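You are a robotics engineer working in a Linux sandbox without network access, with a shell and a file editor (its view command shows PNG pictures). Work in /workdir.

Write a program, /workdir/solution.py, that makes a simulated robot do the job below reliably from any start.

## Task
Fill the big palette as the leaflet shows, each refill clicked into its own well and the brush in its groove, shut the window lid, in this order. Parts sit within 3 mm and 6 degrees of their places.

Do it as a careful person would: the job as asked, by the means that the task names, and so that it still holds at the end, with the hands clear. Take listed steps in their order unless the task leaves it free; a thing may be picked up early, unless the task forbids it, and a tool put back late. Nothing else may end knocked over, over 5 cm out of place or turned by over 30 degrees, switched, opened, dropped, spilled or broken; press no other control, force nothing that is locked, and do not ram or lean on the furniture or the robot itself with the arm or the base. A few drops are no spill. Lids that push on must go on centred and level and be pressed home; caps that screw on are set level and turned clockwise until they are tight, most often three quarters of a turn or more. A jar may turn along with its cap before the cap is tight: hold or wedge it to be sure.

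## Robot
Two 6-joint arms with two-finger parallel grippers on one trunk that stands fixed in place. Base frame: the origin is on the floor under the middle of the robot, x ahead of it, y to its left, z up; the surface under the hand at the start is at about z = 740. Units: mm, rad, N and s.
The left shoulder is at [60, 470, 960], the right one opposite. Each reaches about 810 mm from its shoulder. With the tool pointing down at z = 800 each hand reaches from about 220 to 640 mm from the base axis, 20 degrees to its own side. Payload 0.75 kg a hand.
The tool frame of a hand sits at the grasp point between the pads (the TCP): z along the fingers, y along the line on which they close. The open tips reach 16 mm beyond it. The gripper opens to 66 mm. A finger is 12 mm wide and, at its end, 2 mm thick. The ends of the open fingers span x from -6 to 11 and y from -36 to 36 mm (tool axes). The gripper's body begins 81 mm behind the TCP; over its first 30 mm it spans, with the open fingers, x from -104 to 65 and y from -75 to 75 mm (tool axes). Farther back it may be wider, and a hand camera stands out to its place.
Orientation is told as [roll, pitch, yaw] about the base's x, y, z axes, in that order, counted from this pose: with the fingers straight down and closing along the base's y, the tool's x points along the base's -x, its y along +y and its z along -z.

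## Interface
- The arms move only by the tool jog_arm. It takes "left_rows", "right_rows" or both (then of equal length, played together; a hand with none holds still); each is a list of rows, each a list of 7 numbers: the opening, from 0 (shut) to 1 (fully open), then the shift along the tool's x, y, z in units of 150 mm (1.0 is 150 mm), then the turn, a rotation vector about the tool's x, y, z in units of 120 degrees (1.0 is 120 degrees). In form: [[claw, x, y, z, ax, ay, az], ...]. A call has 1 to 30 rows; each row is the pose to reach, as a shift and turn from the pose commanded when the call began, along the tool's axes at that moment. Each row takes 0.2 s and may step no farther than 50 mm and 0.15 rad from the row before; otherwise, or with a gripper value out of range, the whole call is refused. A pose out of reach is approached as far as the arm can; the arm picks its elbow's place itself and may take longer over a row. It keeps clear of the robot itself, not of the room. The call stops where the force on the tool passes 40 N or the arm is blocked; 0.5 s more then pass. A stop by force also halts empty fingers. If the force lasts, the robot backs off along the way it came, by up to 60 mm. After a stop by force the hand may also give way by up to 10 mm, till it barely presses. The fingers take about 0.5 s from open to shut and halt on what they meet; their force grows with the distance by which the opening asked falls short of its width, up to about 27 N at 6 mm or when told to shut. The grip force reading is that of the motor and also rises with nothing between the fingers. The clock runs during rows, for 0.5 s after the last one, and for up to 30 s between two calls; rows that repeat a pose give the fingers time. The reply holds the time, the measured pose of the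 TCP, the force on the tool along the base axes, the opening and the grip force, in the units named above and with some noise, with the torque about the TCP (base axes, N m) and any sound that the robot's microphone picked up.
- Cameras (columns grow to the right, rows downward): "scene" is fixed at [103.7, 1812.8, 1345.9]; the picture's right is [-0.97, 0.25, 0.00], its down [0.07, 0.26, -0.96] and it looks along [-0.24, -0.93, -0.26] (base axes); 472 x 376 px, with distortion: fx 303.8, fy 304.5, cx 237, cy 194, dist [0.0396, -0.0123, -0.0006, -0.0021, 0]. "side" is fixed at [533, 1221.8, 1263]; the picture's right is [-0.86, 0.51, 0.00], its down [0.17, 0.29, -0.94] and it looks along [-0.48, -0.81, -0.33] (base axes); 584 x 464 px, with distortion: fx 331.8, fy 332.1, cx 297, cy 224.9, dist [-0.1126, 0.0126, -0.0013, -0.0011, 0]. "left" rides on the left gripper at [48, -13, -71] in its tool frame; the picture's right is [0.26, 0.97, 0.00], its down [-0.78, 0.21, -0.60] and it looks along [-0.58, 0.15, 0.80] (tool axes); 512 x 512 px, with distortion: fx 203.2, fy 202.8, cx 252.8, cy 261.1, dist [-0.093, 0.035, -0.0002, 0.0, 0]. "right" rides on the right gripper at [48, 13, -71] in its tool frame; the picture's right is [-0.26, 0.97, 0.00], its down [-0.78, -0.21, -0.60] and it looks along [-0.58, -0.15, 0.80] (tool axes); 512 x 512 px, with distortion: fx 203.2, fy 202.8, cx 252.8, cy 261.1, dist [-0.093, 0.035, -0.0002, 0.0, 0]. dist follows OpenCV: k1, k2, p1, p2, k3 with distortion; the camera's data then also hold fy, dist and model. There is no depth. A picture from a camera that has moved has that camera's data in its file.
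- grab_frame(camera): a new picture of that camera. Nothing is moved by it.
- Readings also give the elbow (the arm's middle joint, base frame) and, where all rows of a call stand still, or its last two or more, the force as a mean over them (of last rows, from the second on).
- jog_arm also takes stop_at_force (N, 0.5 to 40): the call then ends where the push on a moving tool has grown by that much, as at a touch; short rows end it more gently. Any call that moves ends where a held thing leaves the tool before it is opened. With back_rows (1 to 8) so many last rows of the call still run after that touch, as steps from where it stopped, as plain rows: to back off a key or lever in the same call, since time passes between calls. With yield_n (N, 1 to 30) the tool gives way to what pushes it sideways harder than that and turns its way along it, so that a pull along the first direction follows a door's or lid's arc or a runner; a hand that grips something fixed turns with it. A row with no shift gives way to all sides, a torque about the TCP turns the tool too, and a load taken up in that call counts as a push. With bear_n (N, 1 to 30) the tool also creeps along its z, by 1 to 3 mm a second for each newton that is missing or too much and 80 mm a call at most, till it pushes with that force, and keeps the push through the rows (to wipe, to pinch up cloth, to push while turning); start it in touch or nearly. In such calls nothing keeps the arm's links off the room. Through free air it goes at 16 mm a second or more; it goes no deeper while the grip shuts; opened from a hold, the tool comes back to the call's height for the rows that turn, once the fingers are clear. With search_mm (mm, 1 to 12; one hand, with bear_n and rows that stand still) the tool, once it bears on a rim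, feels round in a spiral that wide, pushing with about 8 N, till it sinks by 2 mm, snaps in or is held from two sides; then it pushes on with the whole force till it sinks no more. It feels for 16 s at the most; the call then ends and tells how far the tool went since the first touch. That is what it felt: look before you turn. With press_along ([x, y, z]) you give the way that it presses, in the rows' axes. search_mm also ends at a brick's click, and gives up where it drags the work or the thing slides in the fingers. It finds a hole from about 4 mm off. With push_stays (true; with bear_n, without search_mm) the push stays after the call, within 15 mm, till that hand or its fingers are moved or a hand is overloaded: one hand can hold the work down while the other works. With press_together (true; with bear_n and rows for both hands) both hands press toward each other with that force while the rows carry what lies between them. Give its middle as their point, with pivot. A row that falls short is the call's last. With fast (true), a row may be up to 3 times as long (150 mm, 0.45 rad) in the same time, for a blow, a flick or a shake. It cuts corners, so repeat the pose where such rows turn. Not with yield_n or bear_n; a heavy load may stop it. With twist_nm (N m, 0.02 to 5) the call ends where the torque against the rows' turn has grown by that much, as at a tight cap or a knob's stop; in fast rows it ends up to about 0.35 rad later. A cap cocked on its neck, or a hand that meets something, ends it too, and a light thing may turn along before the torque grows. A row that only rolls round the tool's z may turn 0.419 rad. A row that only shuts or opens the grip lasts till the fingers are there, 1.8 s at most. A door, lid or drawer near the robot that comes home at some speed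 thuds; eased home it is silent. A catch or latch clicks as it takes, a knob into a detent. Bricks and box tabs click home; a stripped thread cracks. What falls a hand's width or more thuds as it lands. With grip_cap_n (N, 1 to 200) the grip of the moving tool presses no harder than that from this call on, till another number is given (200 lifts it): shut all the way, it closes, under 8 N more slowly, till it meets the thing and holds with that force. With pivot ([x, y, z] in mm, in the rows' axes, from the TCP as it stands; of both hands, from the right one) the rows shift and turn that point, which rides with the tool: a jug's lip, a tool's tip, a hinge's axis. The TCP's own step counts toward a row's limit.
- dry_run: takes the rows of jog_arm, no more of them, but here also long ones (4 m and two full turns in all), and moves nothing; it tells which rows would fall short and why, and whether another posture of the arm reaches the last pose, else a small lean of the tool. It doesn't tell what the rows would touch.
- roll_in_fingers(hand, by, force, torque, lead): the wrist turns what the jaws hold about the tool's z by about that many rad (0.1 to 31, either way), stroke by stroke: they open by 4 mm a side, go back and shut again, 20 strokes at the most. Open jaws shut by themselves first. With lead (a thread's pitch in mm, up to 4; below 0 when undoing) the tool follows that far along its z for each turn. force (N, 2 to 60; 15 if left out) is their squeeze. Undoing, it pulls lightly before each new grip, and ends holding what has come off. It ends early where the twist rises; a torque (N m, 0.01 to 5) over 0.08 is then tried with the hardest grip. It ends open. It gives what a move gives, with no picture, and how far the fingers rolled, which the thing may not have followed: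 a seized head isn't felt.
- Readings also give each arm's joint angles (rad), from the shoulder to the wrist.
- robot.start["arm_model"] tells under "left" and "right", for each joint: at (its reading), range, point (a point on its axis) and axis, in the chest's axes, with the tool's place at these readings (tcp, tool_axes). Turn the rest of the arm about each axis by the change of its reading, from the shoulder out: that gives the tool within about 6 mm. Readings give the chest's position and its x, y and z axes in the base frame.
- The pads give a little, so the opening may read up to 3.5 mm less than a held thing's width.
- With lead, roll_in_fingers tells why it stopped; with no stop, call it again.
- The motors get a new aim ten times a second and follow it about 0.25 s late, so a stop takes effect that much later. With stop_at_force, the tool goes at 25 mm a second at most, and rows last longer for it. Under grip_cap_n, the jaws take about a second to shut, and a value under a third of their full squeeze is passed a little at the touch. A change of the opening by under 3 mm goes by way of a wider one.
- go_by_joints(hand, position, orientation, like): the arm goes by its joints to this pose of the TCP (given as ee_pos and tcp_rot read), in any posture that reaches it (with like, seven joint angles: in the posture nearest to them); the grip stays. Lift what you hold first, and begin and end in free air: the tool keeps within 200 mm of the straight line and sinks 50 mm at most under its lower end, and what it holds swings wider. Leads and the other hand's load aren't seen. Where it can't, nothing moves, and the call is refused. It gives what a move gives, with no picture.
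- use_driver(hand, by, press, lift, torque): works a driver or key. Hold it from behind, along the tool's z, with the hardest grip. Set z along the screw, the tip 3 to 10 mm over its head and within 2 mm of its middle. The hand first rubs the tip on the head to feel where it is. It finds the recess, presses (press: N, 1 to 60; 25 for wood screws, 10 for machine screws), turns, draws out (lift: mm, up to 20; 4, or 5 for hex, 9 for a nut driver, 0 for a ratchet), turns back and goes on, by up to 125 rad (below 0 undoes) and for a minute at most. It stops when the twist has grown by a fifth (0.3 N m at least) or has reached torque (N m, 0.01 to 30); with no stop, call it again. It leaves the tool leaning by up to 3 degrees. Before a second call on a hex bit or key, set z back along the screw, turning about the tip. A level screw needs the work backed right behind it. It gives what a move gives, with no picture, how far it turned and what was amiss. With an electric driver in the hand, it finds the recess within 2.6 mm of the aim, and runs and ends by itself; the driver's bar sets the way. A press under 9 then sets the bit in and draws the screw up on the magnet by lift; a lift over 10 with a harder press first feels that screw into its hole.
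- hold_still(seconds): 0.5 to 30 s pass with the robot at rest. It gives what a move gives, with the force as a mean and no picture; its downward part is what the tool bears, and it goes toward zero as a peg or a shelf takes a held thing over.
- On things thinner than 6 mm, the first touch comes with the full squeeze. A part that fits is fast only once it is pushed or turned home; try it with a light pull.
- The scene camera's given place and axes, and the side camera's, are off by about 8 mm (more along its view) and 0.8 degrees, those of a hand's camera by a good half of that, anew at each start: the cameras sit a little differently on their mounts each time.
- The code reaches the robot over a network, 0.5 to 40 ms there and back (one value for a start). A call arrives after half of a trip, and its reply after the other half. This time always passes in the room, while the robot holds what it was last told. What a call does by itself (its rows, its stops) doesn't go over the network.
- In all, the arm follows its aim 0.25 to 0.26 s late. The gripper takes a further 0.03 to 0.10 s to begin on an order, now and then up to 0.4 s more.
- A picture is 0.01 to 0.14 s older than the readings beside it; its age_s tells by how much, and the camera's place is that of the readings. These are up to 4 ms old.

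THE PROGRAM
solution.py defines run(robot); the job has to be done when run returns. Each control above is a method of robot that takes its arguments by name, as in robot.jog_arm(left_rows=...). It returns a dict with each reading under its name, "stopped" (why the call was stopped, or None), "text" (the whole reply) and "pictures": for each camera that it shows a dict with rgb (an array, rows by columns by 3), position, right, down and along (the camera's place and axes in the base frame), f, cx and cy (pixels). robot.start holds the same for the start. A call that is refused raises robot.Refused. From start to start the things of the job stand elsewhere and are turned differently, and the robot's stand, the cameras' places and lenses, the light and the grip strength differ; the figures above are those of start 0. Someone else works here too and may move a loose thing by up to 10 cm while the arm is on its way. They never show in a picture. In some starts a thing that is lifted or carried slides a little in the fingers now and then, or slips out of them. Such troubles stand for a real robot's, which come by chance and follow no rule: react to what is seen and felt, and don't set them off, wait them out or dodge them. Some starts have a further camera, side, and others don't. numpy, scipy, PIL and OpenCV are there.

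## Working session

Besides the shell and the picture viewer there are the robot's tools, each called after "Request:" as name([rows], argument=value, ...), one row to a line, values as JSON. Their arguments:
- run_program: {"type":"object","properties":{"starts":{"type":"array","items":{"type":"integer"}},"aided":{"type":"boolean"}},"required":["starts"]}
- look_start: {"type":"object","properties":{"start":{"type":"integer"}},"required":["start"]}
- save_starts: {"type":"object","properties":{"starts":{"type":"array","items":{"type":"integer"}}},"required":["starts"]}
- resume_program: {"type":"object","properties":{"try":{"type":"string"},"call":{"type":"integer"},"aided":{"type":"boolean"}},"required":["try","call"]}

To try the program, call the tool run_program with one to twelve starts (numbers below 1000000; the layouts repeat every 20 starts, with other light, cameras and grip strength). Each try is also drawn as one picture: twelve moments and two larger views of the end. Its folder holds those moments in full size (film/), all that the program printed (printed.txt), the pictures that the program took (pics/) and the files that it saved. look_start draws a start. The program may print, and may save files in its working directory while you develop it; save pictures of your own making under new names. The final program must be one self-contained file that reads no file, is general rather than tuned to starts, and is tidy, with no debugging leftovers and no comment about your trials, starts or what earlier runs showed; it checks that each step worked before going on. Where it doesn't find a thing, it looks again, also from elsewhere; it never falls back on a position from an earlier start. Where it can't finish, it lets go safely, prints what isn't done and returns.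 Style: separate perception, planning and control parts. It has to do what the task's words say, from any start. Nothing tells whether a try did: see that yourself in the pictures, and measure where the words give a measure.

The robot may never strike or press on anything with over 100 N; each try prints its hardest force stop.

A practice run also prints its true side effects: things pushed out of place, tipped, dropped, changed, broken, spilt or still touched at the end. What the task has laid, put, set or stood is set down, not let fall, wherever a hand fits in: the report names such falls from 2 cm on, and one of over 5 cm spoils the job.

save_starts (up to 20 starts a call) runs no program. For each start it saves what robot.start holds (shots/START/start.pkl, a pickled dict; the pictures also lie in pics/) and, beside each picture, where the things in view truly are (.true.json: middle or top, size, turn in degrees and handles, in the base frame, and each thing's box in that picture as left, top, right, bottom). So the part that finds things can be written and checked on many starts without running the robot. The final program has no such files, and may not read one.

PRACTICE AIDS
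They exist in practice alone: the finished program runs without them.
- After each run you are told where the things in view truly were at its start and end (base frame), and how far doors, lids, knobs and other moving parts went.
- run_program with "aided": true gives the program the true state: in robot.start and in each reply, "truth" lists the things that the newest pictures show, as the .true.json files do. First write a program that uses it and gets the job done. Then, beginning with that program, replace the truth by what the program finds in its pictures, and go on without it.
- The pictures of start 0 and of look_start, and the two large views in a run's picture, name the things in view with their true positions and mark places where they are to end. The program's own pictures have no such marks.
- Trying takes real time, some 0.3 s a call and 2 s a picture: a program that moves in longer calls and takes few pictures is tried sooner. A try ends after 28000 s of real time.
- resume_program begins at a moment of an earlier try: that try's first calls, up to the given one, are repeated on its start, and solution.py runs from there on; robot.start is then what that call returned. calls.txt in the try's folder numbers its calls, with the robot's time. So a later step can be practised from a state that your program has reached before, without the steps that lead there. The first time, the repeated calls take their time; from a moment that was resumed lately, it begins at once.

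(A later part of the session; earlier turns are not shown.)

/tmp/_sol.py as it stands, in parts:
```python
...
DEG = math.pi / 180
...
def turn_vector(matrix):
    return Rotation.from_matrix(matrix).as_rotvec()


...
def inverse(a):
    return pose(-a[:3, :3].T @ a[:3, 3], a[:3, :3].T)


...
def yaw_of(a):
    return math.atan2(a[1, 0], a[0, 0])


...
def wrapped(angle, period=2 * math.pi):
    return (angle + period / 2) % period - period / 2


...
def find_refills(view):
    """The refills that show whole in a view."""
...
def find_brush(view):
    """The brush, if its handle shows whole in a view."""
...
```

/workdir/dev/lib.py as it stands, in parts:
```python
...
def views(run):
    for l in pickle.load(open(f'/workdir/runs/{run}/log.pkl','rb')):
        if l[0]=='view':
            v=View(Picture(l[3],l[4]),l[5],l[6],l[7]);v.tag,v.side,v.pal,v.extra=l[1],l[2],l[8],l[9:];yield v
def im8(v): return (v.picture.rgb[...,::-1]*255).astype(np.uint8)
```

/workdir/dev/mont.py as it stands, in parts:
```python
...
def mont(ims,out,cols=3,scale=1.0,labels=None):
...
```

```bash
cd /workdir && cat src/70_arm.py dev/y0.py dev/y1.py dev/lib.py
```

```text
# ======================================================================================
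# Control: one arm with its camera. Goals are poses of the hand in the bench's frame.
# ======================================================================================

class Trouble(Exception):
    """A step did not work."""


class Lag:
    """Learns how far from their aims the soft joints come to rest.

    A joint sags, and trails by its friction; both grow with the load on the shoulder."""

    def __init__(self):
        self.weights = np.ravel([(-1, 6, -2, -5, 1, 3), (0, 6, -2, 0, 2, 0),
                                 (3, 11.5, 7, 3, 2, 3), (0, 2.5, 0, 0, 0, 0)]) * 1e-3
        self.covariance = np.diag(np.ravel([(2, 5, 5, 8, 4, 6), (0.5, 2, 2, 1, 1, 1),
                                            (1, 2.5, 2, 1, 1, 1), (0.3, 1, 1, 0.3, 0.3, 0.3)]) * 1e-3) ** 2

    @staticmethod
    def features(load, headings):
        return np.hstack([np.eye(6), load * np.eye(6), -np.diag(headings), -load * np.diag(headings)])

    def expect(self, load, headings):
        return self.features(load, headings) @ self.weights

    def doubt(self, angle):
        self.covariance[:6, :6] += np.eye(6) * angle ** 2

    def learn(self, load, headings, travel, lag, slopes):
        features, to_joints = self.features(load, headings), np.linalg.inv(slopes)
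        has_slid = travel * headings > 0.004
        noise = (np.diag(np.where(has_slid, 0.002, self.weights[12:18] + 0.002) ** 2)
                 + to_joints @ spread(0.8, 0.15) @ to_joints.T)
        self.doubt(0.0007)
        gain = np.linalg.solve(features @ self.covariance @ features.T + noise,
                               features @ self.covariance).T
        self.weights = self.weights + gain @ (lag - features @ self.weights)
        self.covariance -= gain @ features @ self.covariance


class Arm:
    STIFFNESS = np.array([43.0, 265.0, 227.0, 10.0, 37.0, 10.4]) * 1e3
    ROW_MM, ROW_RAD, MOST_ROWS = 150.0, 120 * DEG, 30

    def __init__(self, robot, side):
        self.robot, self.side = robot, side
        self.model = ArmModel(robot.start, side)
        self.tracker, self.lag, self.heard = HandTracker(self.model), Lag(), []
        self.take(robot.start)
        self.aim, self.claw = self.joints, 1.0
        first = robot.start["pictures"][side]
        self.gain = np.full(3, 0.7 * 255 / np.percentile(first["rgb"], 80))
        self.mount = inverse(self.model.rest_tool @ TIPS_IN_TOOL) @ Picture(first, 1).camera_as_read
        self.is_calibrated = False

    def take(self, reply):
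        """Take in the readings of a reply."""
        self.heard += [word for line in reply["text"].splitlines() if line.startswith("heard:")
                       for word in re.findall("[a-z]+", line[6:])]
        self.opening = reply[f"{self.side}_grip_width"]
        coarse = np.array(reply[f"{self.side}_joint angles"])[ArmModel.JOINTS]
        axes = Rotation.from_euler("xyz", reply[f"{self.side}_tcp_rot"]).as_matrix()
        tool = pose(reply[f"{self.side}_ee_pos"], axes @ TOOL_AT_REST)
        fine = solve_joints(self.model.forward, tool, coarse)
        self.joints = coarse if fine is None else fine

    @property
    def hand(self):
        return self.tracker.forward(self.joints)[0]

    def load(self, joints):
        return (-self.model.forward(joints, HandTracker.HAND_WEIGHT)[1][2, 1] - 450) / 100

    def view(self):
        data = self.robot.grab_frame(camera=self.side)["pictures"][self.side]
        return View(Picture(data, self.gain), self.mount, self.opening, self.hand)

    def play(self, aims, **options):
        """Send joint aims as rows; tell if all of them were run."""
        aims = [self.aim] + list(aims)
        tools = [self.model.forward(aim)[0] for aim in aims]
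        rows = []
        for index in range(1, len(aims)):
            step = step_between(tools[index - 1], tools[index])
            count = math.ceil(max(np.linalg.norm(step[:3]) / 42, np.linalg.norm(step[3:]) / 0.135, 1))
            rows += list(np.linspace(aims[index - 1], aims[index], count + 1)[1:])
        return all(self.send(rows[first:first + self.MOST_ROWS], options)
                   for first in range(0, len(rows), self.MOST_ROWS))

    def send(self, aims, options):
        back = inverse(self.model.forward(self.aim)[0])
        steps = [back @ self.model.forward(aim)[0] for aim in aims]
        rows = [[float(value) for value in (self.claw, *step[:3, 3] / self.ROW_MM,
                                            *turn_vector(step[:3, :3]) / self.ROW_RAD)]
                for step in steps]
        reply = self.robot.jog_arm(**{f"{self.side}_rows": rows}, **options)
        self.take(reply)
        self.aim = self.joints if reply["stopped"] else aims[-1]
        return not reply["stopped"]

    def path(self, goals, stride):
        """Joint angles along straight lines through the goals; the wrist rolls the way it can."""
        place, joints, path = self.hand, self.joints, []
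        for goal in goals:
            last = self.tracker.posture(goal)
            if last is None:
                raise Trouble(f"the {self.side} arm does not reach there")
            roll = (last - joints)[0] - (last - joints)[5]
            step = step_between(place, nudged(goal, np.r_[0, 0, 0, -roll * UP]))
            count = math.ceil(max(np.linalg.norm(step[:3]) / stride,
                                  (np.linalg.norm(step[3:]) + abs(roll)) / 0.11, 1e-6))
            for share in np.arange(1, count + 1) / count:
                between = nudged(nudged(place, step * share), np.r_[0, 0, 0, share * roll * UP])
                guess = joints + (last - joints) / (count * (1 - share) + 1)
                solved = solve_joints(self.tracker.forward, between, guess)
                joints = guess if solved is None else solved
                path.append(joints)
            place = goal
        return path

    def follow(self, path, free=True, **options):
        """Run along joint angles, leading each joint by its lag."""
        first, headings, aims = self.joints, np.zeros(6), []
        for before, joints in zip([first] + path, path):
            headings = np.clip(headings + (joints - before) / 0.002, -1, 1)
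            aims.append(joints - self.lag.expect(self.load(joints), headings))
        if not self.play(aims + aims[-1:], **options):
            return False
        load, slopes = self.load(self.joints), self.model.forward(self.joints)[1]
        if np.linalg.norm(slopes[:3] @ (self.joints - path[-1])) > 16:
            self.aim = self.joints - self.lag.expect(load, headings)
            self.lag.doubt(0.01)
            return False
        if free:
            self.lag.learn(load, headings, self.joints - first, self.joints - self.aim, slopes)
        return True

    def move(self, *goals, stride=25.0, **options):
        if not self.follow(self.path(goals, stride), **options):
            raise Trouble(f"the {self.side} arm was held up on its way")

    def settle(self, goal, tolerance=(0.6, 0.6, 1.0), tries=8):
        """Correct the hand's place until it is that near the goal; tell if it got there."""
        scale = np.r_[tolerance, np.full(3, 1.2 * DEG)]
        for _ in range(tries):
            hand, slopes = self.tracker.forward(self.joints)
            miss, slopes = step_between(hand, goal) / scale, slopes / scale[:, None]
            if np.abs(miss).max() < 1:
                return True
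            self.follow([self.joints + fewest_joints(slopes, miss)])
        return np.abs(step_between(self.hand, goal) / scale).max() < 1

    def push(self, goal, force):
        """Aim so that the hand, resting on something, bears down on it above the goal."""
        goal = raised(goal, self.hand[2, 3] - goal[2, 3])
        joints = self.path([goal], 50.0)[-1]
        bend = self.tracker.forward(joints)[1][2] * -force / self.STIFFNESS
        headings = np.clip((joints - self.joints) / 0.002 + bend / 0.004, -1, 1)
        aim = joints + bend - self.lag.expect(self.load(joints), headings)
        return self.play([(self.aim + aim) / 2, aim])

    def grip(self, opening, **options):
        self.claw = float(np.clip(opening / FULL_OPENING, 0, 1))
        self.play([self.aim] * 2, **options)


def fewest_joints(slopes, miss, jitter=0.002):
    """The joint step with the least expected miss, given that each joint that moves jitters."""
    best = (np.inf, None)
    for mask in range(1, 64):
        used = (mask >> np.arange(6)) & 1 > 0
        step = np.zeros(6)
        step[used] = np.linalg.lstsq(slopes[:, used], miss, rcond=None)[0]
        cost = ((slopes @ step - miss) ** 2).sum() + 0.5 * ((slopes[:, used] * jitter) ** 2).sum()
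        best = min(best, (cost, step), key=lambda option: option[0])
    return best[1]
import pickle,time
np.set_printoptions(precision=1, suppress=True, linewidth=200)
U=np.array([1,1,1,DEG,DEG,DEG])
LOG=[]
class Spy:
    def __init__(s,r): s.r=r;s.start=r.start;s.Refused=r.Refused;s.last=r.start
    def __getattr__(s,n):
        def f(**k):
            d=getattr(s.r,n)(**k)
            if n=='grab_frame': s.pic=d['pictures'][k['camera']]
            else: s.last=d;LOG.append(('call',n,k,{a:b for a,b in d.items() if a!='pictures'}))
            if d['stopped']: print('STOP',d.get('t'),d['stopped'])
            return d
        return f
def keep(tag,A,v,pal): LOG.append(('view',tag,A.side,A.robot.pic,A.gain.copy(),v.mount,v.opening,v.hand,pal))
def locate(A,pal):
    tg=(330,-100) if pal is None else pal[:2,3]
    for dx,dy,h in ((0,0,230),(70,0,260),(-30,0,280)):
        A.move(view_down_on(A.model.shoulder,(tg[0]+dx,tg[1]+dy),h));v=A.view()
        m=fit_mount(v.picture,A.mount,66.);v.mount=m.place;keep('pal',A,v,pal)
        t=time.time();r=find_palette(v);print(A.side,'mount',m.found,'pal',r and (r[2].found,r[2].sought,r[0][:2,3],round(yaw_of(r[0])/DEG,1)),round(time.time()-t,1))
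        if r and m.share>.92:
            A.mount=m.place;pal=r[0] if pal is None else pal;T=pal@inverse(r[0])
            prior,fit=[replace(f,place=T@f.place,covariance=block_diag(T[:3,:3],T[:3,:3])@f.covariance@block_diag(T[:3,:3],T[:3,:3]).T) for f in r[1:]]
            A.tracker.expect(A.joints,pal);pal=A.tracker.learn(A.joints,pal,prior,fit);v.hand=A.hand
            A.gain=A.gain*BOARD_GREY/board_colour(v,pal);print(' gain',A.gain.round(2).tolist(),A.tracker.state[6:12]/U)
            return pal
def look(A,pal,tag):
    v=A.view();prior=A.tracker.expect(A.joints,pal);fit=fit_hand(v,pal,prior)
    if fit.share>.4 and fit.found>25: A.tracker.learn(A.joints,pal,prior,fit)
    v.hand=A.hand;keep(tag,A,v,pal);print(tag,fit.found,fit.sought,step_between(prior.place,fit.place)/U);return v
def run(robot):
  try:
    robot=Spy(robot);R,L=Arm(robot,'right'),Arm(robot,'left')
    L.move(parking(L.model.shoulder),stride=40);pal=locate(R,None)
    for x,y in((10,-200),(120,-200)):
        R.move(view_down_on(R.model.shoulder,carry(pal,(x,y,0)),140));look(R,pal,'side')
    R.move(hand_pose(carry(pal,(70,-270,35)),0));look(R,pal,'brush')
    for x,y,z,t in((150,-90,80,30),(150,-20,110,25)):
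        R.move(viewpoint(R.model.shoulder,*carry(pal,(x,y,z)),t*DEG));look(R,pal,'leaf')
    R.move(parking(R.model.shoulder),stride=40);locate(L,pal)
    for x,y in((10,190),(120,190)):
        L.move(view_down_on(L.model.shoulder,carry(pal,(x,y,0)),140));look(L,pal,'side')
  finally: pickle.dump(LOG,open('log.pkl','wb'))
import glob,sys,pickle,time
sys.path.insert(0,'/workdir/dev')
_src=''.join(open(f).read() for f in sorted(glob.glob('/workdir/src/*.py')))
open('/tmp/_sol.py','w').write(_src)
sys.path.insert(0,'/tmp')
from _sol import *
import _sol
from mont import mont,gam
np.set_printoptions(precision=2, suppress=True, linewidth=200)
def bgr(pic): return (np.clip(cv2.cvtColor(pic.lab,cv2.COLOR_Lab2BGR),0,1)**0.7*255).astype(np.uint8)
def draw(pic,pts,s=2,im=None,col=(0,0,255)):
    if im is None: im=cv2.resize(bgr(pic),None,fx=s,fy=s,interpolation=cv2.INTER_CUBIC)
    for u in pic.project(pts[pic.shows(pts)]): cv2.circle(im,tuple((((u+.5)*s-.5)*16).astype(int)),13,col,-1,cv2.LINE_AA,4)
    return im
def views(run):
    for l in pickle.load(open(f'/workdir/runs/{run}/log.pkl','rb')):
        if l[0]=='view':
            v=View(Picture(l[3],l[4]),l[5],l[6],l[7]);v.tag,v.side,v.pal,v.extra=l[1],l[2],l[8],l[9:];yield v
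def im8(v): return (v.picture.rgb[...,::-1]*255).astype(np.uint8)
```

```bash
cd /workdir && cat dev/mont.py dev/x0.py dev/x1.py; ls runs; ls runs/014_start13; cat runs/014_start13/printed.txt; ls shots/0 shots/0/pics; cat shots/0/pics/*left.true.json | head -60
```

```text
import sys,glob,cv2,numpy as np
def mont(ims,out,cols=3,scale=1.0,labels=None):
    t=[]
    for i,im in enumerate(ims):
        im=cv2.resize(im,None,fx=scale,fy=scale,interpolation=cv2.INTER_CUBIC if scale>1 else cv2.INTER_AREA)
        if labels: cv2.putText(im,str(labels[i]),(4,16),0,0.5,(0,255,255),1)
        t.append(im)
    H=max(i.shape[0] for i in t);W=max(i.shape[1] for i in t)
    t=[np.pad(i,((0,H-i.shape[0]),(0,W-i.shape[1]),(0,0))) for i in t]
    while len(t)%cols: t.append(t[0]*0)
    cv2.imwrite(out,np.vstack([np.hstack(t[i:i+cols]) for i in range(0,len(t),cols)]))
def gam(im,g=0.6): return (255*(im/255.)**g).astype(np.uint8)
import pickle,time
np.set_printoptions(precision=1, suppress=True, linewidth=200)
U=np.array([1,1,1,DEG,DEG,DEG])
COL=dict(pearl=(30,0,0),gold=(15,0,45),copper=(0,30,40),rose=(8,25,-3),lilac=(2,22,-32),bronze=(-20,16,22),ivory=(25,-3,12),peach=(12,18,35),cherry=(-22,45,22),plum=(-22,32,-32),navy=(-22,10,-42),moss=(-12,-26,22),charcoal=(-30,0,-4))
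LAY=dict(pearl=(70,232),gold=(-20,165),copper=(160,232),rose=(160,165),lilac=(-20,232),bronze=(70,165),ivory=(70,-212),peach=(104,-152),cherry=(138,-212),plum=(-32,-152),navy=(2,-212),moss=(172,-152),charcoal=(36,-152))
SH={k:(OBLONG if v[1]>0 else ROUND) for k,v in LAY.items()}
LOG=[]
class S: pal=None;pal0=None;done=[]
def visible(E,pic,cam,hand,w):
    eye=cam[:3,3]
    E=E[pic.shows(carry(inverse(cam),E.points))]
    for s in(-1,1):
        for B in FINGER_SOLIDS[s]: E=E[~B.hides(hand@pose((0,s*w/2,0)),eye,E.points)]
    return E
def scene(pic,mount,w,held):
    def f(hand):
        cam=hand@mount;eye=cam[:3,3];e=carry(inverse(S.pal),eye)
        G=[palette_edges(e)]+[hollow_edges(s,m,e) for i,(s,m) in enumerate(WELLS) if list(LAY)[i] not in S.done]+[hollow_edges(GROOVE,GROOVE_MIDDLE,e)]
        E=Edges.joined(G)
        for k in S.done: E=E[~REFILL_SOLIDS[SH[k]].hides(pose(WELLS[list(LAY).index(k)][1]+UP*5),e,E.points)]
        E=Edges.joined([E]+[refill_edges(SH[k],np.array(COL[k],float)+(25,0,0),3.5).carried(pose(WELLS[list(LAY).index(k)][1]+UP*5)) for k in S.done])
        E=visible(E.carried(S.pal),pic,cam,hand,w)
        r=np.linalg.norm(E.points-eye,axis=1);E=E[(eye[2]/r**2*203>0.3)]
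        if held: E=E[~REFILL_SOLIDS[held[0]].hides(hand@held[1],eye,E.points)]
        return E
    return f
def calib(A):
    pic=Picture(A.robot.start['pictures'][A.side]);m0=inverse(A.model.rest_tool@TIPS_IN_TOOL)@pic.camera_as_read
    E=finger_edges(66.);F=EdgeFitter(pic,np.eye(4),True)
    f=F.fit(lambda p:E,m0,spread((3.5,3.5,5),0.35))
    f=F.fit(lambda p:E,f.place,spread((3.5,3.5,5),0.3))
    A.mount=f.place;print('mount',f.found,f.sought)
def down(yaw,tilt=0): return turn(UP*yaw*DEG)@Arm.TOOL_AT_REST@turn((0,-tilt*DEG,0))
def look(A,held=None,first=False):
    pic=A.snap();prior=A.tracker.expect(A.joints,S.pal);F=EdgeFitter(pic,A.mount,True);sc=scene(pic,A.mount,A.opening,held)
    if first:
        c=[F.fit(sc,nudged(prior.place,np.random.default_rng(k).standard_normal(6)*[4,4,4,.04,.04,.04]),spread(5,2)) for k in range(10)]
        g=max(c,key=lambda c:c.found);wide=Fit(g.place,spread(3,1));fit=F.fit(sc,wide.place,wide.covariance);prior=wide
    else: fit=F.fit(sc,prior.place,prior.covariance)
    if fit.share>.4 and fit.found>25: S.pal=A.tracker.learn(A.joints,S.pal,prior,fit)
    print(' look',fit.found,fit.sought,step_between(prior.place,fit.place)/U,'pal',(step_between(S.pal0,S.pal)/U)[[0,1,5]])
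    LOG.append(('pic',A.side,A.hand,A.mount,A.opening))
    return pic
def fit_refill(A,pic,k,guess,cov):
    hand=A.hand;cam=hand@A.mount
    def f(pl):
        E=refill_edges(SH[k],np.array(COL[k],float))
        return visible(E.carried(pl),pic,cam,hand,A.opening).carried(inverse(pl))
    fit=EdgeFitter(pic,cam,False).fit(f,guess,cov)
    print(' refill',k,fit.found,fit.sought,fit.place[:3,3]-S.P,turn_vector(fit.place[:3,:3])/DEG,np.sqrt(np.diag(fit.covariance))/U)
    return fit
def state(A,tag,goal=None,k=None):
    r=A.reply
    LOG.append(('st',tag,A.side,A.joints,A.aim,A.droop.copy(),r))
    tr=[(np.array(t['centre'])-S.P-[0,0,752],t.get('yaw'),t.get('tilt')) for t in r.get('truth',[]) if k and k in t['name']]
    print(tag,A.hand[:3,3]-S.P,'' if goal is None else step_between(goal,A.hand)/U,'F',A.force,'w',A.opening,(r['stopped'] or '')[:90],A.heard or '','|',*(tr[0] if tr else ()));A.heard=[]
def setup(robot):
    R=Arm(robot,'right');L=Arm(robot,'left')
    S.P=np.array([t['centre'] for t in robot.start['truth'] if 'palette' in t['name']][0])+[-2,0,-754];S.pal=S.pal0=pose(S.P)
    for A in(R,L): calib(A)
    return R,L,S.P
def tilt_for(A,pts):
    sh=A.model.points[1];t=0
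    for p in pts:
        d=p[:2]-sh[:2];need=abs(d[1])-np.sqrt(max(580**2-d[0]**2,0));t=max(t,np.degrees(np.arcsin(np.clip(need/200,0,1))))
    return t

class Spy:
    def __init__(s,r): s.r=r;s.start=r.start;s.Refused=r.Refused
    def __getattr__(s,n):
        def f(**k):
            d=getattr(s.r,n)(**k);LOG.append(('call',n,k,{a:b for a,b in d.items() if a!='pictures'}))
            if d['stopped']: print('STOP',d.get('t'),d['stopped'])
            return d
        return f
def touch(A,x,y):
    ax=down(90 if A.side=='right' else -90);A.claw=0
    g=pose(S.P+(x,y,0),ax);A.move(raised(g,12));A.settle(raised(g,5),(1,1,1.5));A.move(raised(g,-1),free=False)
    A.push(g,np.array((0,0,-5.)));state(A,'touch palette',g);b=A.hand[2,3];A.move(raised(g,25),free=False);return b
def one(A,k,cap,bias,inhand,depth=3.5):
    wi=list(LAY).index(k);sg=1 if A.side=='right' else -1
    pl=S.pal0@pose((*LAY[k],7));seat=lambda:S.pal@pose(WELLS[wi][1]+UP*5)
    tilt=tilt_for(A,[pl[:3,3],seat()[:3,3]]);print('=====',k,tilt,cap)
    ax=down(90*sg,tilt);W=SH[k].half_x*2
    A.claw=min(1,(W+14)/66)
    A.move(raised(A.hand,5),pose(pl[:3,3]+UP*22,ax));pic=look(A)
    pl=fit_refill(A,pic,k,pl,spread((3,3,.3),(.3,.3,2))).place
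    g=pose(pl[:3,3]-UP*(depth-bias),pl[:3,:3]@ax)
    A.move(raised(g,8));A.move(g);A.settle(g)
    A.grip(0,grip_cap_n=cap);state(A,'grip',g,k)
    held=inverse(A.hand)@pl
    A.move(raised(g,18))
    A.move(raised(seat(),19)@inverse(held));A.move(raised(seat(),11)@inverse(held))
    if A.opening<20: state(A,'LOST',None,k);return
    pic=look(A,(SH[k],held));f=fit_refill(A,pic,k,A.hand@held,spread((1,1,.6),(2,2,2)));state(A,'hover',None,k)
    held=inverse(A.hand)@f.place;print('held',held[:3,3])
    ax=turn(UP*(yaw_of(S.pal)-yaw_of(f.place))*(SH[k] is OBLONG))@A.hand[:3,:3]
    g=pose(seat()[:3,3]-ax@held[:3,3],ax);ok=A.settle(raised(g,5.5))
    A.move(raised(g,2),free=False);state(A,'touch',g,k)
    for f in (2,2,4)+((7,10,14) if inhand else ()):
        A.push(pose((*g[:2,3],A.hand[2,3]),ax),np.array((0,0,-f)));sn='snap' in A.heard;state(A,'push%d'%f,g,k)
        if sn:break
    A.push(A.hand,np.array((0,0,-1)));A.grip(W+6);state(A,'open',g,k)
    A.move(raised(g,20),free=False,stride=8);state(A,'up',None,k)
    for B in S.arms: B.tracker.doubt_palette(1.5,.7)
    pic=look(A);fit_refill(A,pic,k,seat(),spread((1,1,1),(2,2,.3)))
    A.grip(0,grip_cap_n=200,rows=1);g=pose(seat()[:3,3]+UP*bias,ax);A.move(raised(g,5));A.settle(raised(g,5),(1,1,1.5));state(A,'above',g,k)
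    A.move(g,free=False)
    for f in (2,4,6,9,12,16,20,25):
        A.push(pose((*g[:2,3],A.hand[2,3]),ax),np.array((0,0,-f)));state(A,'press%d'%f,g,k)
    A.push(A.hand,np.array((0,0,-1)),rows=3);state(A,'ease',g,k);A.move(raised(g,25),free=False,stride=10);state(A,'up',None,k);A.grip(45,rows=1)
    for B in S.arms: B.tracker.doubt_palette(1.5,.7)
    pic=look(A);fit_refill(A,pic,k,seat(),spread((1,1,1),(2,2,.3)));S.done.append(k)
def run(robot):
  try:
    robot=Spy(robot)
    R,L,P=setup(robot);S.arms=R,L
    W=lambda x,y,z:P+(x,y,z)
    R.move(pose(W(0,-300,200),down(90)))
    A=L
    A.move(pose(W(0,60,130),down(0)));look(A,first=True)
    A.move(pose(W(0,90,80),down(-90)));look(A)
    A.move(pose(W(0,0,50),down(-90)));look(A);b=touch(A,10,90)
    for k,ih in zip(list(LAY)[:3],(0,1,0)): one(A,k,12,b,ih)
    L.move(raised(L.hand,50),pose(W(0,300,200),down(-90)))
    A=R
    A.move(pose(W(0,-60,130),down(0)));look(A,first=True)
    A.move(pose(W(0,-90,80),down(90)));look(A);b=touch(A,10,-90)
    for k,ih in zip(list(LAY)[6:9],(0,1,0)): one(A,k,12,b,ih)
  finally: pickle.dump(LOG,open('log.pkl','wb'))
002_start13
003_start0
004_start0
005_start0
005_start13
005_start17
005_start7
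006_start0
007_start0
008_start0
009_start0
010_start0
011_start0
012_start0
013_start0
014_start1
014_start12
014_start13
014_start17
014_start7
calls.txt
film
film.png
log.pkl
pics
printed.txt
solution.py
right mount 116 pal (602, 640, array([306.4, -58.4]), -4.1) 1.9
 gain [1.2, 1.32, 1.5] [-10.6   8.9  -1.7   0.   -0.   -0.5]
side 271 289 [-6.1 -0.3  1.4  0.4 -0.1 -0.3]
side 32 32 [-0.1 -0.   0.3  0.1  0.1  0. ]
brush 0 0 [0. 0. 0. 0. 0. 0.]
leaf 0 0 [0. 0. 0. 0. 0. 0.]
leaf 0 0 [0. 0. 0. 0. 0. 0.]
left mount 116 pal (435, 569, array([305.1, -63.3]), 9.1) 3.8
 gain [1.41, 1.46, 1.55] [-4.5 27.6  0.9  0.  -0.  -6.6]
side 128 187 [-1.2  2.8  0.2 -0.3 -0.2  0. ]
side 0 0 [0. 0. 0. 0. 0. 0.]
shots/0:
pics
start.pkl

shots/0/pics:
000_left.json
000_left.png
000_left.true.json
000_right.json
000_right.png
000_right.true.json
000_scene.json
000_scene.png
000_scene.true.json
000_side.json
000_side.png
000_side.true.json
{"time_s": 0.0, "things": [{"name": "pink eye brush", "centre": [375.0, -330.0, 761.0], "size": [140.0, 12.0, 12.0], "yaw": 0.0, "tilt": 0, "foot_top_z": [755.0, 767.0]}, {"name": "pearl highlighter refill", "centre": [375.0, 172.0, 759.0], "size": [28.0, 49.0, 8.0], "yaw": -90.0, "tilt": 0, "foot_top_z": [755.0, 763.0], "box": [294, 172, 322, 207]}, {"name": "gold highlighter refill", "centre": [285.0, 105.0, 759.0], "size": [28.0, 49.0, 8.0], "yaw": -90.0, "tilt": 0, "foot_top_z": [755.0, 763.0], "box": [267, 87, 299, 135]}, {"name": "copper highlighter refill", "centre": [465.0, 172.0, 759.0], "size": [28.0, 49.0, 8.0], "yaw": -90.0, "tilt": 0, "foot_top_z": [755.0, 763.0], "box": [279, 225, 303, 251]}, {"name": "rose highlighter refill", "centre": [465.0, 105.0, 759.0], "size": [28.0, 49.0, 8.0], "yaw": -90.0, "tilt": 0, "foot_top_z": [755.0, 763.0], "box":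 [244, 218, 265, 247]}, {"name": "lilac highlighter refill", "centre": [285.0, 172.0, 759.0], "size": [28.0, 49.0, 8.0], "yaw": -90.0, "tilt": 0, "foot_top_z": [755.0, 763.0], "box": [312, 101, 349, 147]}, {"name": "bronze highlighter refill", "centre": [375.0, 105.0, 759.0], "size": [28.0, 49.0, 8.0], "yaw": -90.0, "tilt": 0, "foot_top_z": [755.0, 763.0], "box": [254, 162, 279, 199]}, {"name": "ivory eyeshadow refill", "centre": [375.0, -272.0, 759.0], "size": [26.0, 26.0, 8.0], "yaw": 90.0, "tilt": 0, "foot_top_z": [755.0, 763.0], "box": [-30, 112, -14, 136]}, {"name": "peach eyeshadow refill", "centre": [409.0, -212.0, 759.0], "size": [26.0, 26.0, 8.0], "yaw": 90.0, "tilt": 0, "foot_top_z": [755.0, 763.0], "box": [30, 155, 56, 176]}, {"name": "cherry eyeshadow refill", "centre": [443.0, -272.0, 759.0], "size": [26.0, 26.0, 8.0], "yaw": 90.0, "tilt": 0, "foot_top_z": [755.0, 763.0], "box": [-14, 170, 19, 192]}, {"name": "plum eyeshadow refill", "centre": [273.0, -212.0, 759.0], "size": [26.0, 26.0, 8.0], "yaw": 90.0, "tilt": 0, "foot_top_z": [755.0, 763.0], "box": [-78, -57, -18, 19]}, {"name": "navy eyeshadow refill", "centre": [307.0, -272.0, 759.0], "size": [26.0, 26.0, 8.0], "yaw": 90.0, "tilt": 0, "foot_top_z": [755.0, 763.0]}, {"name": "moss eyeshadow refill", "centre": [477.0, -212.0, 759.0], "size": [26.0, 26.0, 8.0], "yaw": 90.0, "tilt": 0, "foot_top_z": [755.0, 763.0], "box": [50, 202, 72, 220]}, {"name": "charcoal eyeshadow refill", "centre": [341.0, -212.0, 759.0], "size": [26.0, 26.0, 8.0], "yaw": 90.0, "tilt": 0, "foot_top_z": [755.0, 763.0], "box": [-10, 82, 34, 117]}, {"name": "window lid", "centre": [445.0, -60.0, 750.0], "handles": [[516.0, -60.0, 758.0]], "moves": "turns", "axis": [0.0, 1.0, 0.0], "pivot": [375.0, -60.0, 758.0], "now": 180.0, "shut_open":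 [0.0, 180.0], "box": [70, 143, 230, 251]}, {"name": "big refill palette", "centre": [307.0, -60.0, 754.0], "size": [222.0, 139.0, 12.0], "yaw": -90.0, "tilt": 0, "foot_top_z": [748.0, 760.0], "box": [-14, -51, 248, 177]}]}
```

```bash
cd /workdir && cat > dev/c1.py <<'EOF'
from lib import *
ims=[]
for run in ('014_start13','014_start17','014_start12'):
    for v in views(run):
        if v.tag!='pal': ims.append(im8(v))
print(len(ims))
rows=[np.hstack([cv2.resize(i,(280,280),interpolation=cv2.INTER_AREA) for i in ims[k:k+7]]) for k in range(0,21,7)]
cv2.imwrite('v/a.png',np.vstack(rows))
EOF
python dev/c1.py
```

```text
21
```

View /workdir/v/a.png

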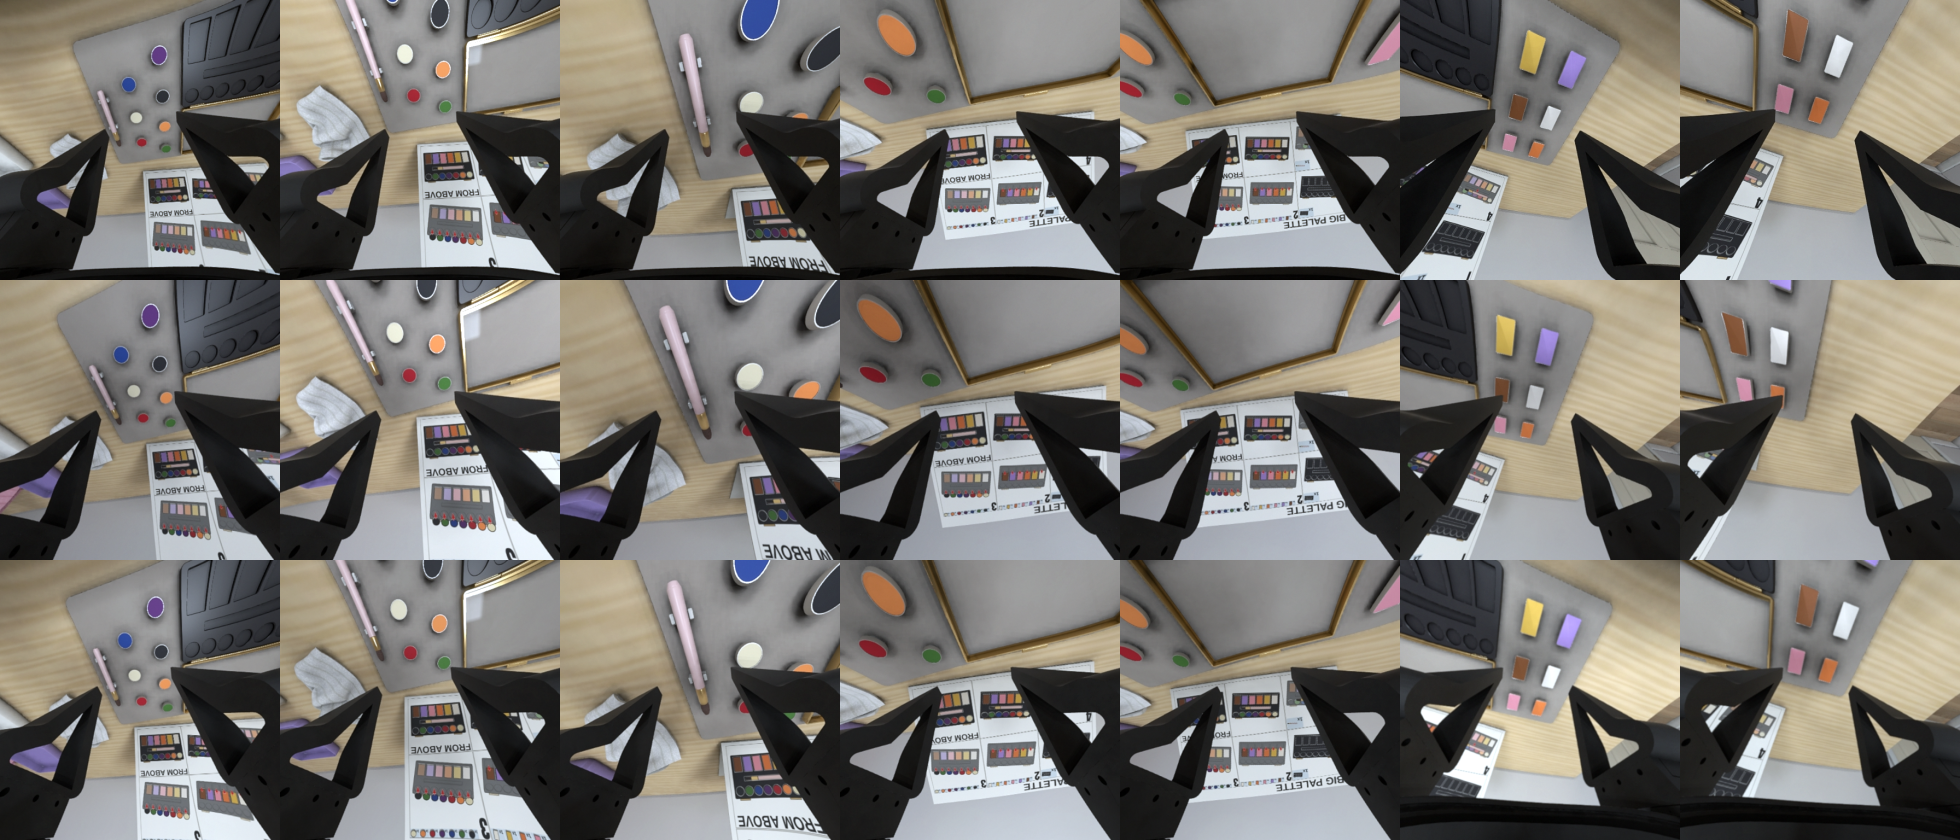

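```bash
cd /workdir && cat >> dev/lib.py <<'EOF'
LAY=dict(pearl=(70,232),gold=(-20,165),copper=(160,232),rose=(160,165),lilac=(-20,232),bronze=(70,165),ivory=(70,-212),peach=(104,-152),cherry=(138,-212),plum=(-32,-152),navy=(2,-212),moss=(172,-152),charcoal=(36,-152))
def nearest(p):
    k=min(LAY,key=lambda k:np.linalg.norm(p[:2]-LAY[k]));return k,np.r_[p[:2]-LAY[k],p[2]-7]
EOF
cat > dev/c2.py <<'EOF'
from lib import *
for run in ('014_start13','014_start17','014_start12'):
    for v in views(run):
        if v.tag in('side','brush'):
            t=time.time();F=find_refills(v);t1=time.time();b=find_brush(v)
            print(run,v.tag,v.side,round(t1-t,1),round(time.time()-t1,1))
            for p in F:
                w=inverse(v.pal)@p.place;k,d=nearest(w[:3,3]);print('   ',k,p.shape.name[:4],d.round(1),round(wrapped(yaw_of(w),np.pi)/DEG),p.colour.round(0))
            if b: w=inverse(v.pal)@b.place;print('    brush',w[:3,3],turn_vector(w[:3,:3])/DEG)
EOF
python dev/c2.py
```

```text
014_start13 side right 0.8 0.2
    plum eyes [-0.1  0.6 -5.3] -7 [ 33.  31. -34.]
    navy eyes [ 0.  -0.2 -2.8] 78 [ 32.  18. -47.]
    charcoal eyes [ 2.3  1.5 -9.3] 79 [20.  1. -4.]
    peach eyes [ 3.5  1.  -6.3] 79 [66. 24. 42.]
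    cherry eyes [ 5.  -1.  -7.3] 78 [34. 48. 23.]
    moss eyes [ 5.7  0.9 -6.5] -4 [ 40. -26.  25.]
    brush [  72.99 -277.63  -10.25] [ 0.02  2.1  -1.13]
014_start13 side right 1.0 0.3
    charcoal eyes [-1.3  1.4 -6.7] 78 [26.  0. -5.]
    ivory eyes [-0.8 -0.2 -9.5] -11 [96. -4.  8.]
    peach eyes [ 0.3  1.8 -9. ] 80 [74. 25. 44.]
    cherry eyes [ 0.9 -0.1 -6.8] -11 [37. 50. 23.]
    moss eyes [ 1.9  1.4 -6.7] 80 [ 49. -29.  27.]
    brush [  59.54 -273.4    -1.78] [ 0.04  0.3  -0.26]
014_start13 brush right 0.7 0.4
    brush [  63.34 -269.81    5.23] [-0.02  2.76 -0.09]
014_start13 side left 0.8 0.0
    gold high [-0.3  0.9  2.4] 0 [72. -1. 48.]
    lilac high [-0.2  0.6  3.4] 0 [ 61.  25. -39.]
    bronze high [ 1.8  0.4 -2.7] 0 [32. 14. 22.]
    pearl high [ 1.7  1.8 -2.2] 0 [84. -1. -3.]
    rose high [-0.2  0.6  2.3] 0 [63. 27. -3.]
    copper high [ 3.3  1.7 -1.5] 0 [56. 28. 41.]
014_start13 side left 0.4 0.0
    bronze high [-0.1  0.2  0.7] 0 [42. 15. 23.]
    pearl high [-0.3  1.1 -2.7] 0 [90. -1. -4.]
    rose high [-0.   0.6  2.6] 0 [56. 26. -2.]
    copper high [ 0.9  0.9 -0.4] 0 [50. 27. 38.]
014_start17 side right 0.7 0.3
    plum eyes [-1.2  0.6 -6.2] -16 [ 32.  30. -34.]
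    navy eyes [-0.4 -0.7 -3.7] -18 [ 30.  18. -46.]
    charcoal eyes [ 1.3  1.2 -8.9] 73 [19.  1. -5.]
    ivory eyes [ 2.4 -1.5 -7.7] 72 [75. -3.  8.]
    peach eyes [ 2.1  0.4 -4. ] 73 [64. 24. 40.]
    cherry eyes [ 4.2 -1.4 -5.9] 72 [31. 45. 21.]
    moss eyes [ 5.5  0.6 -5.7] 72 [ 39. -25.  24.]
    brush [  70.29 -279.89  -10.75] [ 0.03  1.19 -1.08]
014_start17 side right 1.0 0.3
    ivory eyes [-1.4 -0.9 -6. ] 72 [95. -4.  8.]
    peach eyes [-0.3  0.9 -6.9] -14 [77. 25. 44.]
    cherry eyes [ 0.5 -1.  -5.6] -18 [37. 50. 22.]
    moss eyes [ 1.8  0.8 -5.9] 74 [ 51. -30.  27.]
    brush [  58.62 -274.03    1.09] [ 0.09  0.18 -0.43]
014_start17 brush right 0.3 0.4
    ivory eyes [-0.4 -0.4 -0.7] -6 [88. -3.  8.]
    brush [  62.26 -271.36    6.76] [-0.09  2.86 -0.59]
014_start17 side left 0.4 0.0
    gold high [-2.5  3.6  6.8] 0 [73. -1. 48.]
    lilac high [-2.7  3.6 10.4] 0 [ 61.  25. -38.]
    bronze high [ 1.6  1.3 -1.6] 0 [33. 13. 21.]
    pearl high [-0.9  4.1  5. ] 0 [77. -0. -3.]
    rose high [1.7 3.2 3.7] 0 [63. 27. -4.]
    copper high [2.8 4.5 3.3] 0 [55. 27. 39.]
014_start17 side left 0.6 0.0
    bronze high [-4.5  3.3  2.9] 0 [40. 16. 25.]
    pearl high [-4.4  4.7  3.8] 0 [88. -1. -4.]
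014_start12 side right 0.9 0.3
    plum eyes [-0.5  0.6 -5.3] -13 [ 35.  31. -35.]
    navy eyes [ 0.1 -0.5 -3.2] -16 [ 34.  18. -48.]
    charcoal eyes [ 2.1  1.3 -9.4] 77 [23.  1. -5.]
    ivory eyes [ 2.7 -1.5 -5.8] -13 [86. -3.  8.]
    peach eyes [ 3.1  0.8 -5.6] -7 [71. 24. 43.]
    cherry eyes [ 4.8 -1.2 -6.6] 77 [37. 50. 23.]
    moss eyes [ 5.5  0.9 -6.1] 84 [ 45. -28.  26.]
    brush [  72.16 -279.21  -10.54] [-0.03  1.53 -0.97]
014_start12 side right 1.0 0.0
    ivory eyes [-1.4  0.5 -6. ] 76 [88. -4.  8.]
    peach eyes [-0.5  2.3 -7. ] 77 [70. 23. 41.]
    cherry eyes [ 0.2  0.5 -5.5] -15 [35. 47. 21.]
    moss eyes [ 1.4  2.2 -5.9] 77 [ 47. -28.  25.]
014_start12 brush right 0.5 0.3
    ivory eyes [ 0.6  1.5 -1.2] 78 [92. -4.  8.]
    brush [  62.85 -269.55    6.39] [-0.03  2.72 -0.32]
014_start12 side left 0.7 0.0
    gold high [-0.2  1.2  4.1] 0 [84. -2. 54.]
    lilac high [-0.1  0.2  6.2] 0 [ 72.  26. -42.]
    bronze high [ 3.   0.4 -5.7] 0 [39. 15. 24.]
    pearl high [1.1 1.6 0.1] 0 [100.  -1.  -1.]
    rose high [-1.7  1.   5.3] 0 [76. 30. -5.]
    copper high [ 2.7  1.6 -0.2] 0 [70. 31. 47.]
014_start12 side left 0.4 0.0
    bronze high [-0.6 -1.  -0.2] 0 [44. 15. 23.]
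    pearl high [-0.3  0.2 -0.6] 0 [94. -1. -5.]
    rose high [-0.6 -0.7  4.8] 0 [58. 26. -3.]
    copper high [ 0.6 -0.2  0.9] 0 [56. 27. 39.]
```

```bash
cd /workdir && cat > dev/c3.py <<'EOF'
from lib import *
ims=[]
V=list(views('014_start13'))
for v in V:
    print(v.tag,v.side,(inverse(v.pal)@v.hand)[:3,3])
a=[v for v in V if v.tag=='side'][1];b=[v for v in V if v.tag=='leaf'][0];c=[v for v in V if v.tag=='brush'][0]
mont([im8(a)[::-1,::-1][0:300,0:300],im8(b)[::-1,::-1][50:350,100:400],im8(c)[::-1,::-1][170:470,200:500]],'v/a.png',3,2)
EOF
python dev/c3.py
```

```text
Traceback (most recent call last):
  File "/workdir/dev/c3.py", line 5, in <module>
    print(v.tag,v.side,(inverse(v.pal)@v.hand)[:3,3])
                        ~~~~~~~^^^^^^^
  File "/tmp/_sol.py", line 48, in inverse
    return pose(-a[:3, :3].T @ a[:3, 3], a[:3, :3].T)
                 ~^^^^^^^^
TypeError: 'NoneType' object is not subscriptable
```

View /workdir/v/a.png

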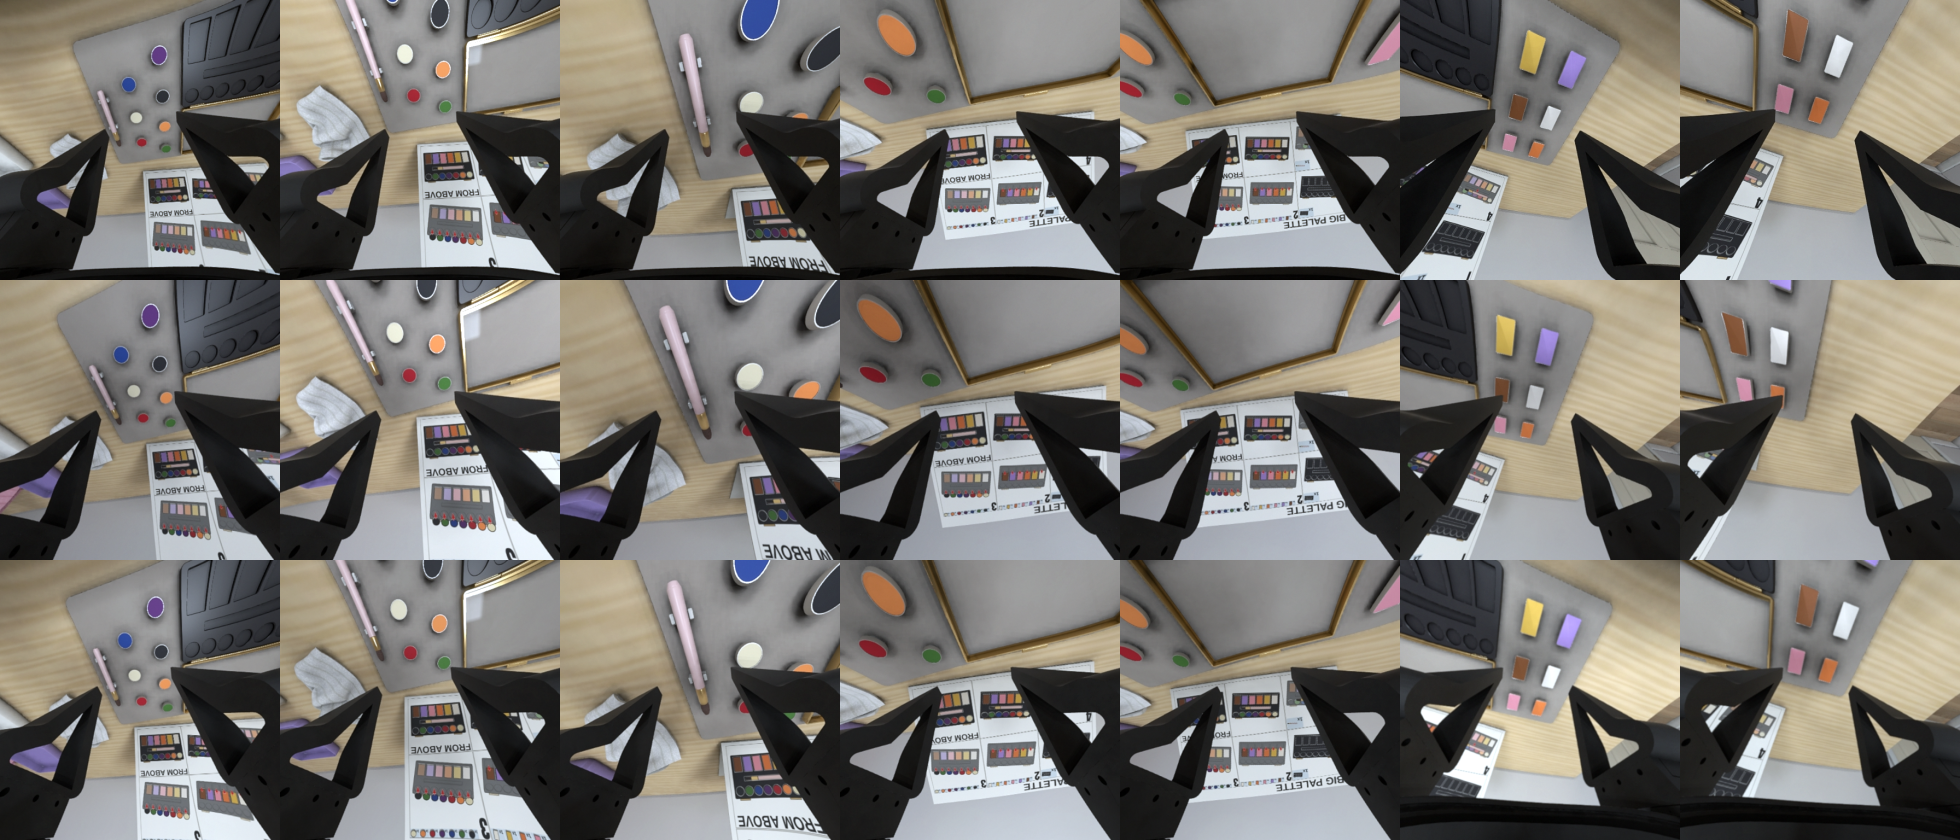

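```bash
cd /workdir && sed -i 's/^for v in V:/for v in V[1:]:/' dev/c3.py && python dev/c3.py
```

```text
side right [  19.63 -196.95  140.66]
side right [ 134.56 -199.92  141.16]
brush right [  69.91 -269.75   35.67]
leaf right [151.33 -92.5   79.78]
leaf right [149.38 -21.26 109.97]
pal left [-22.04 129.36 231.13]
side left [ 24.2  192.37 141.29]
side left [124.11 219.58 139.39]
```

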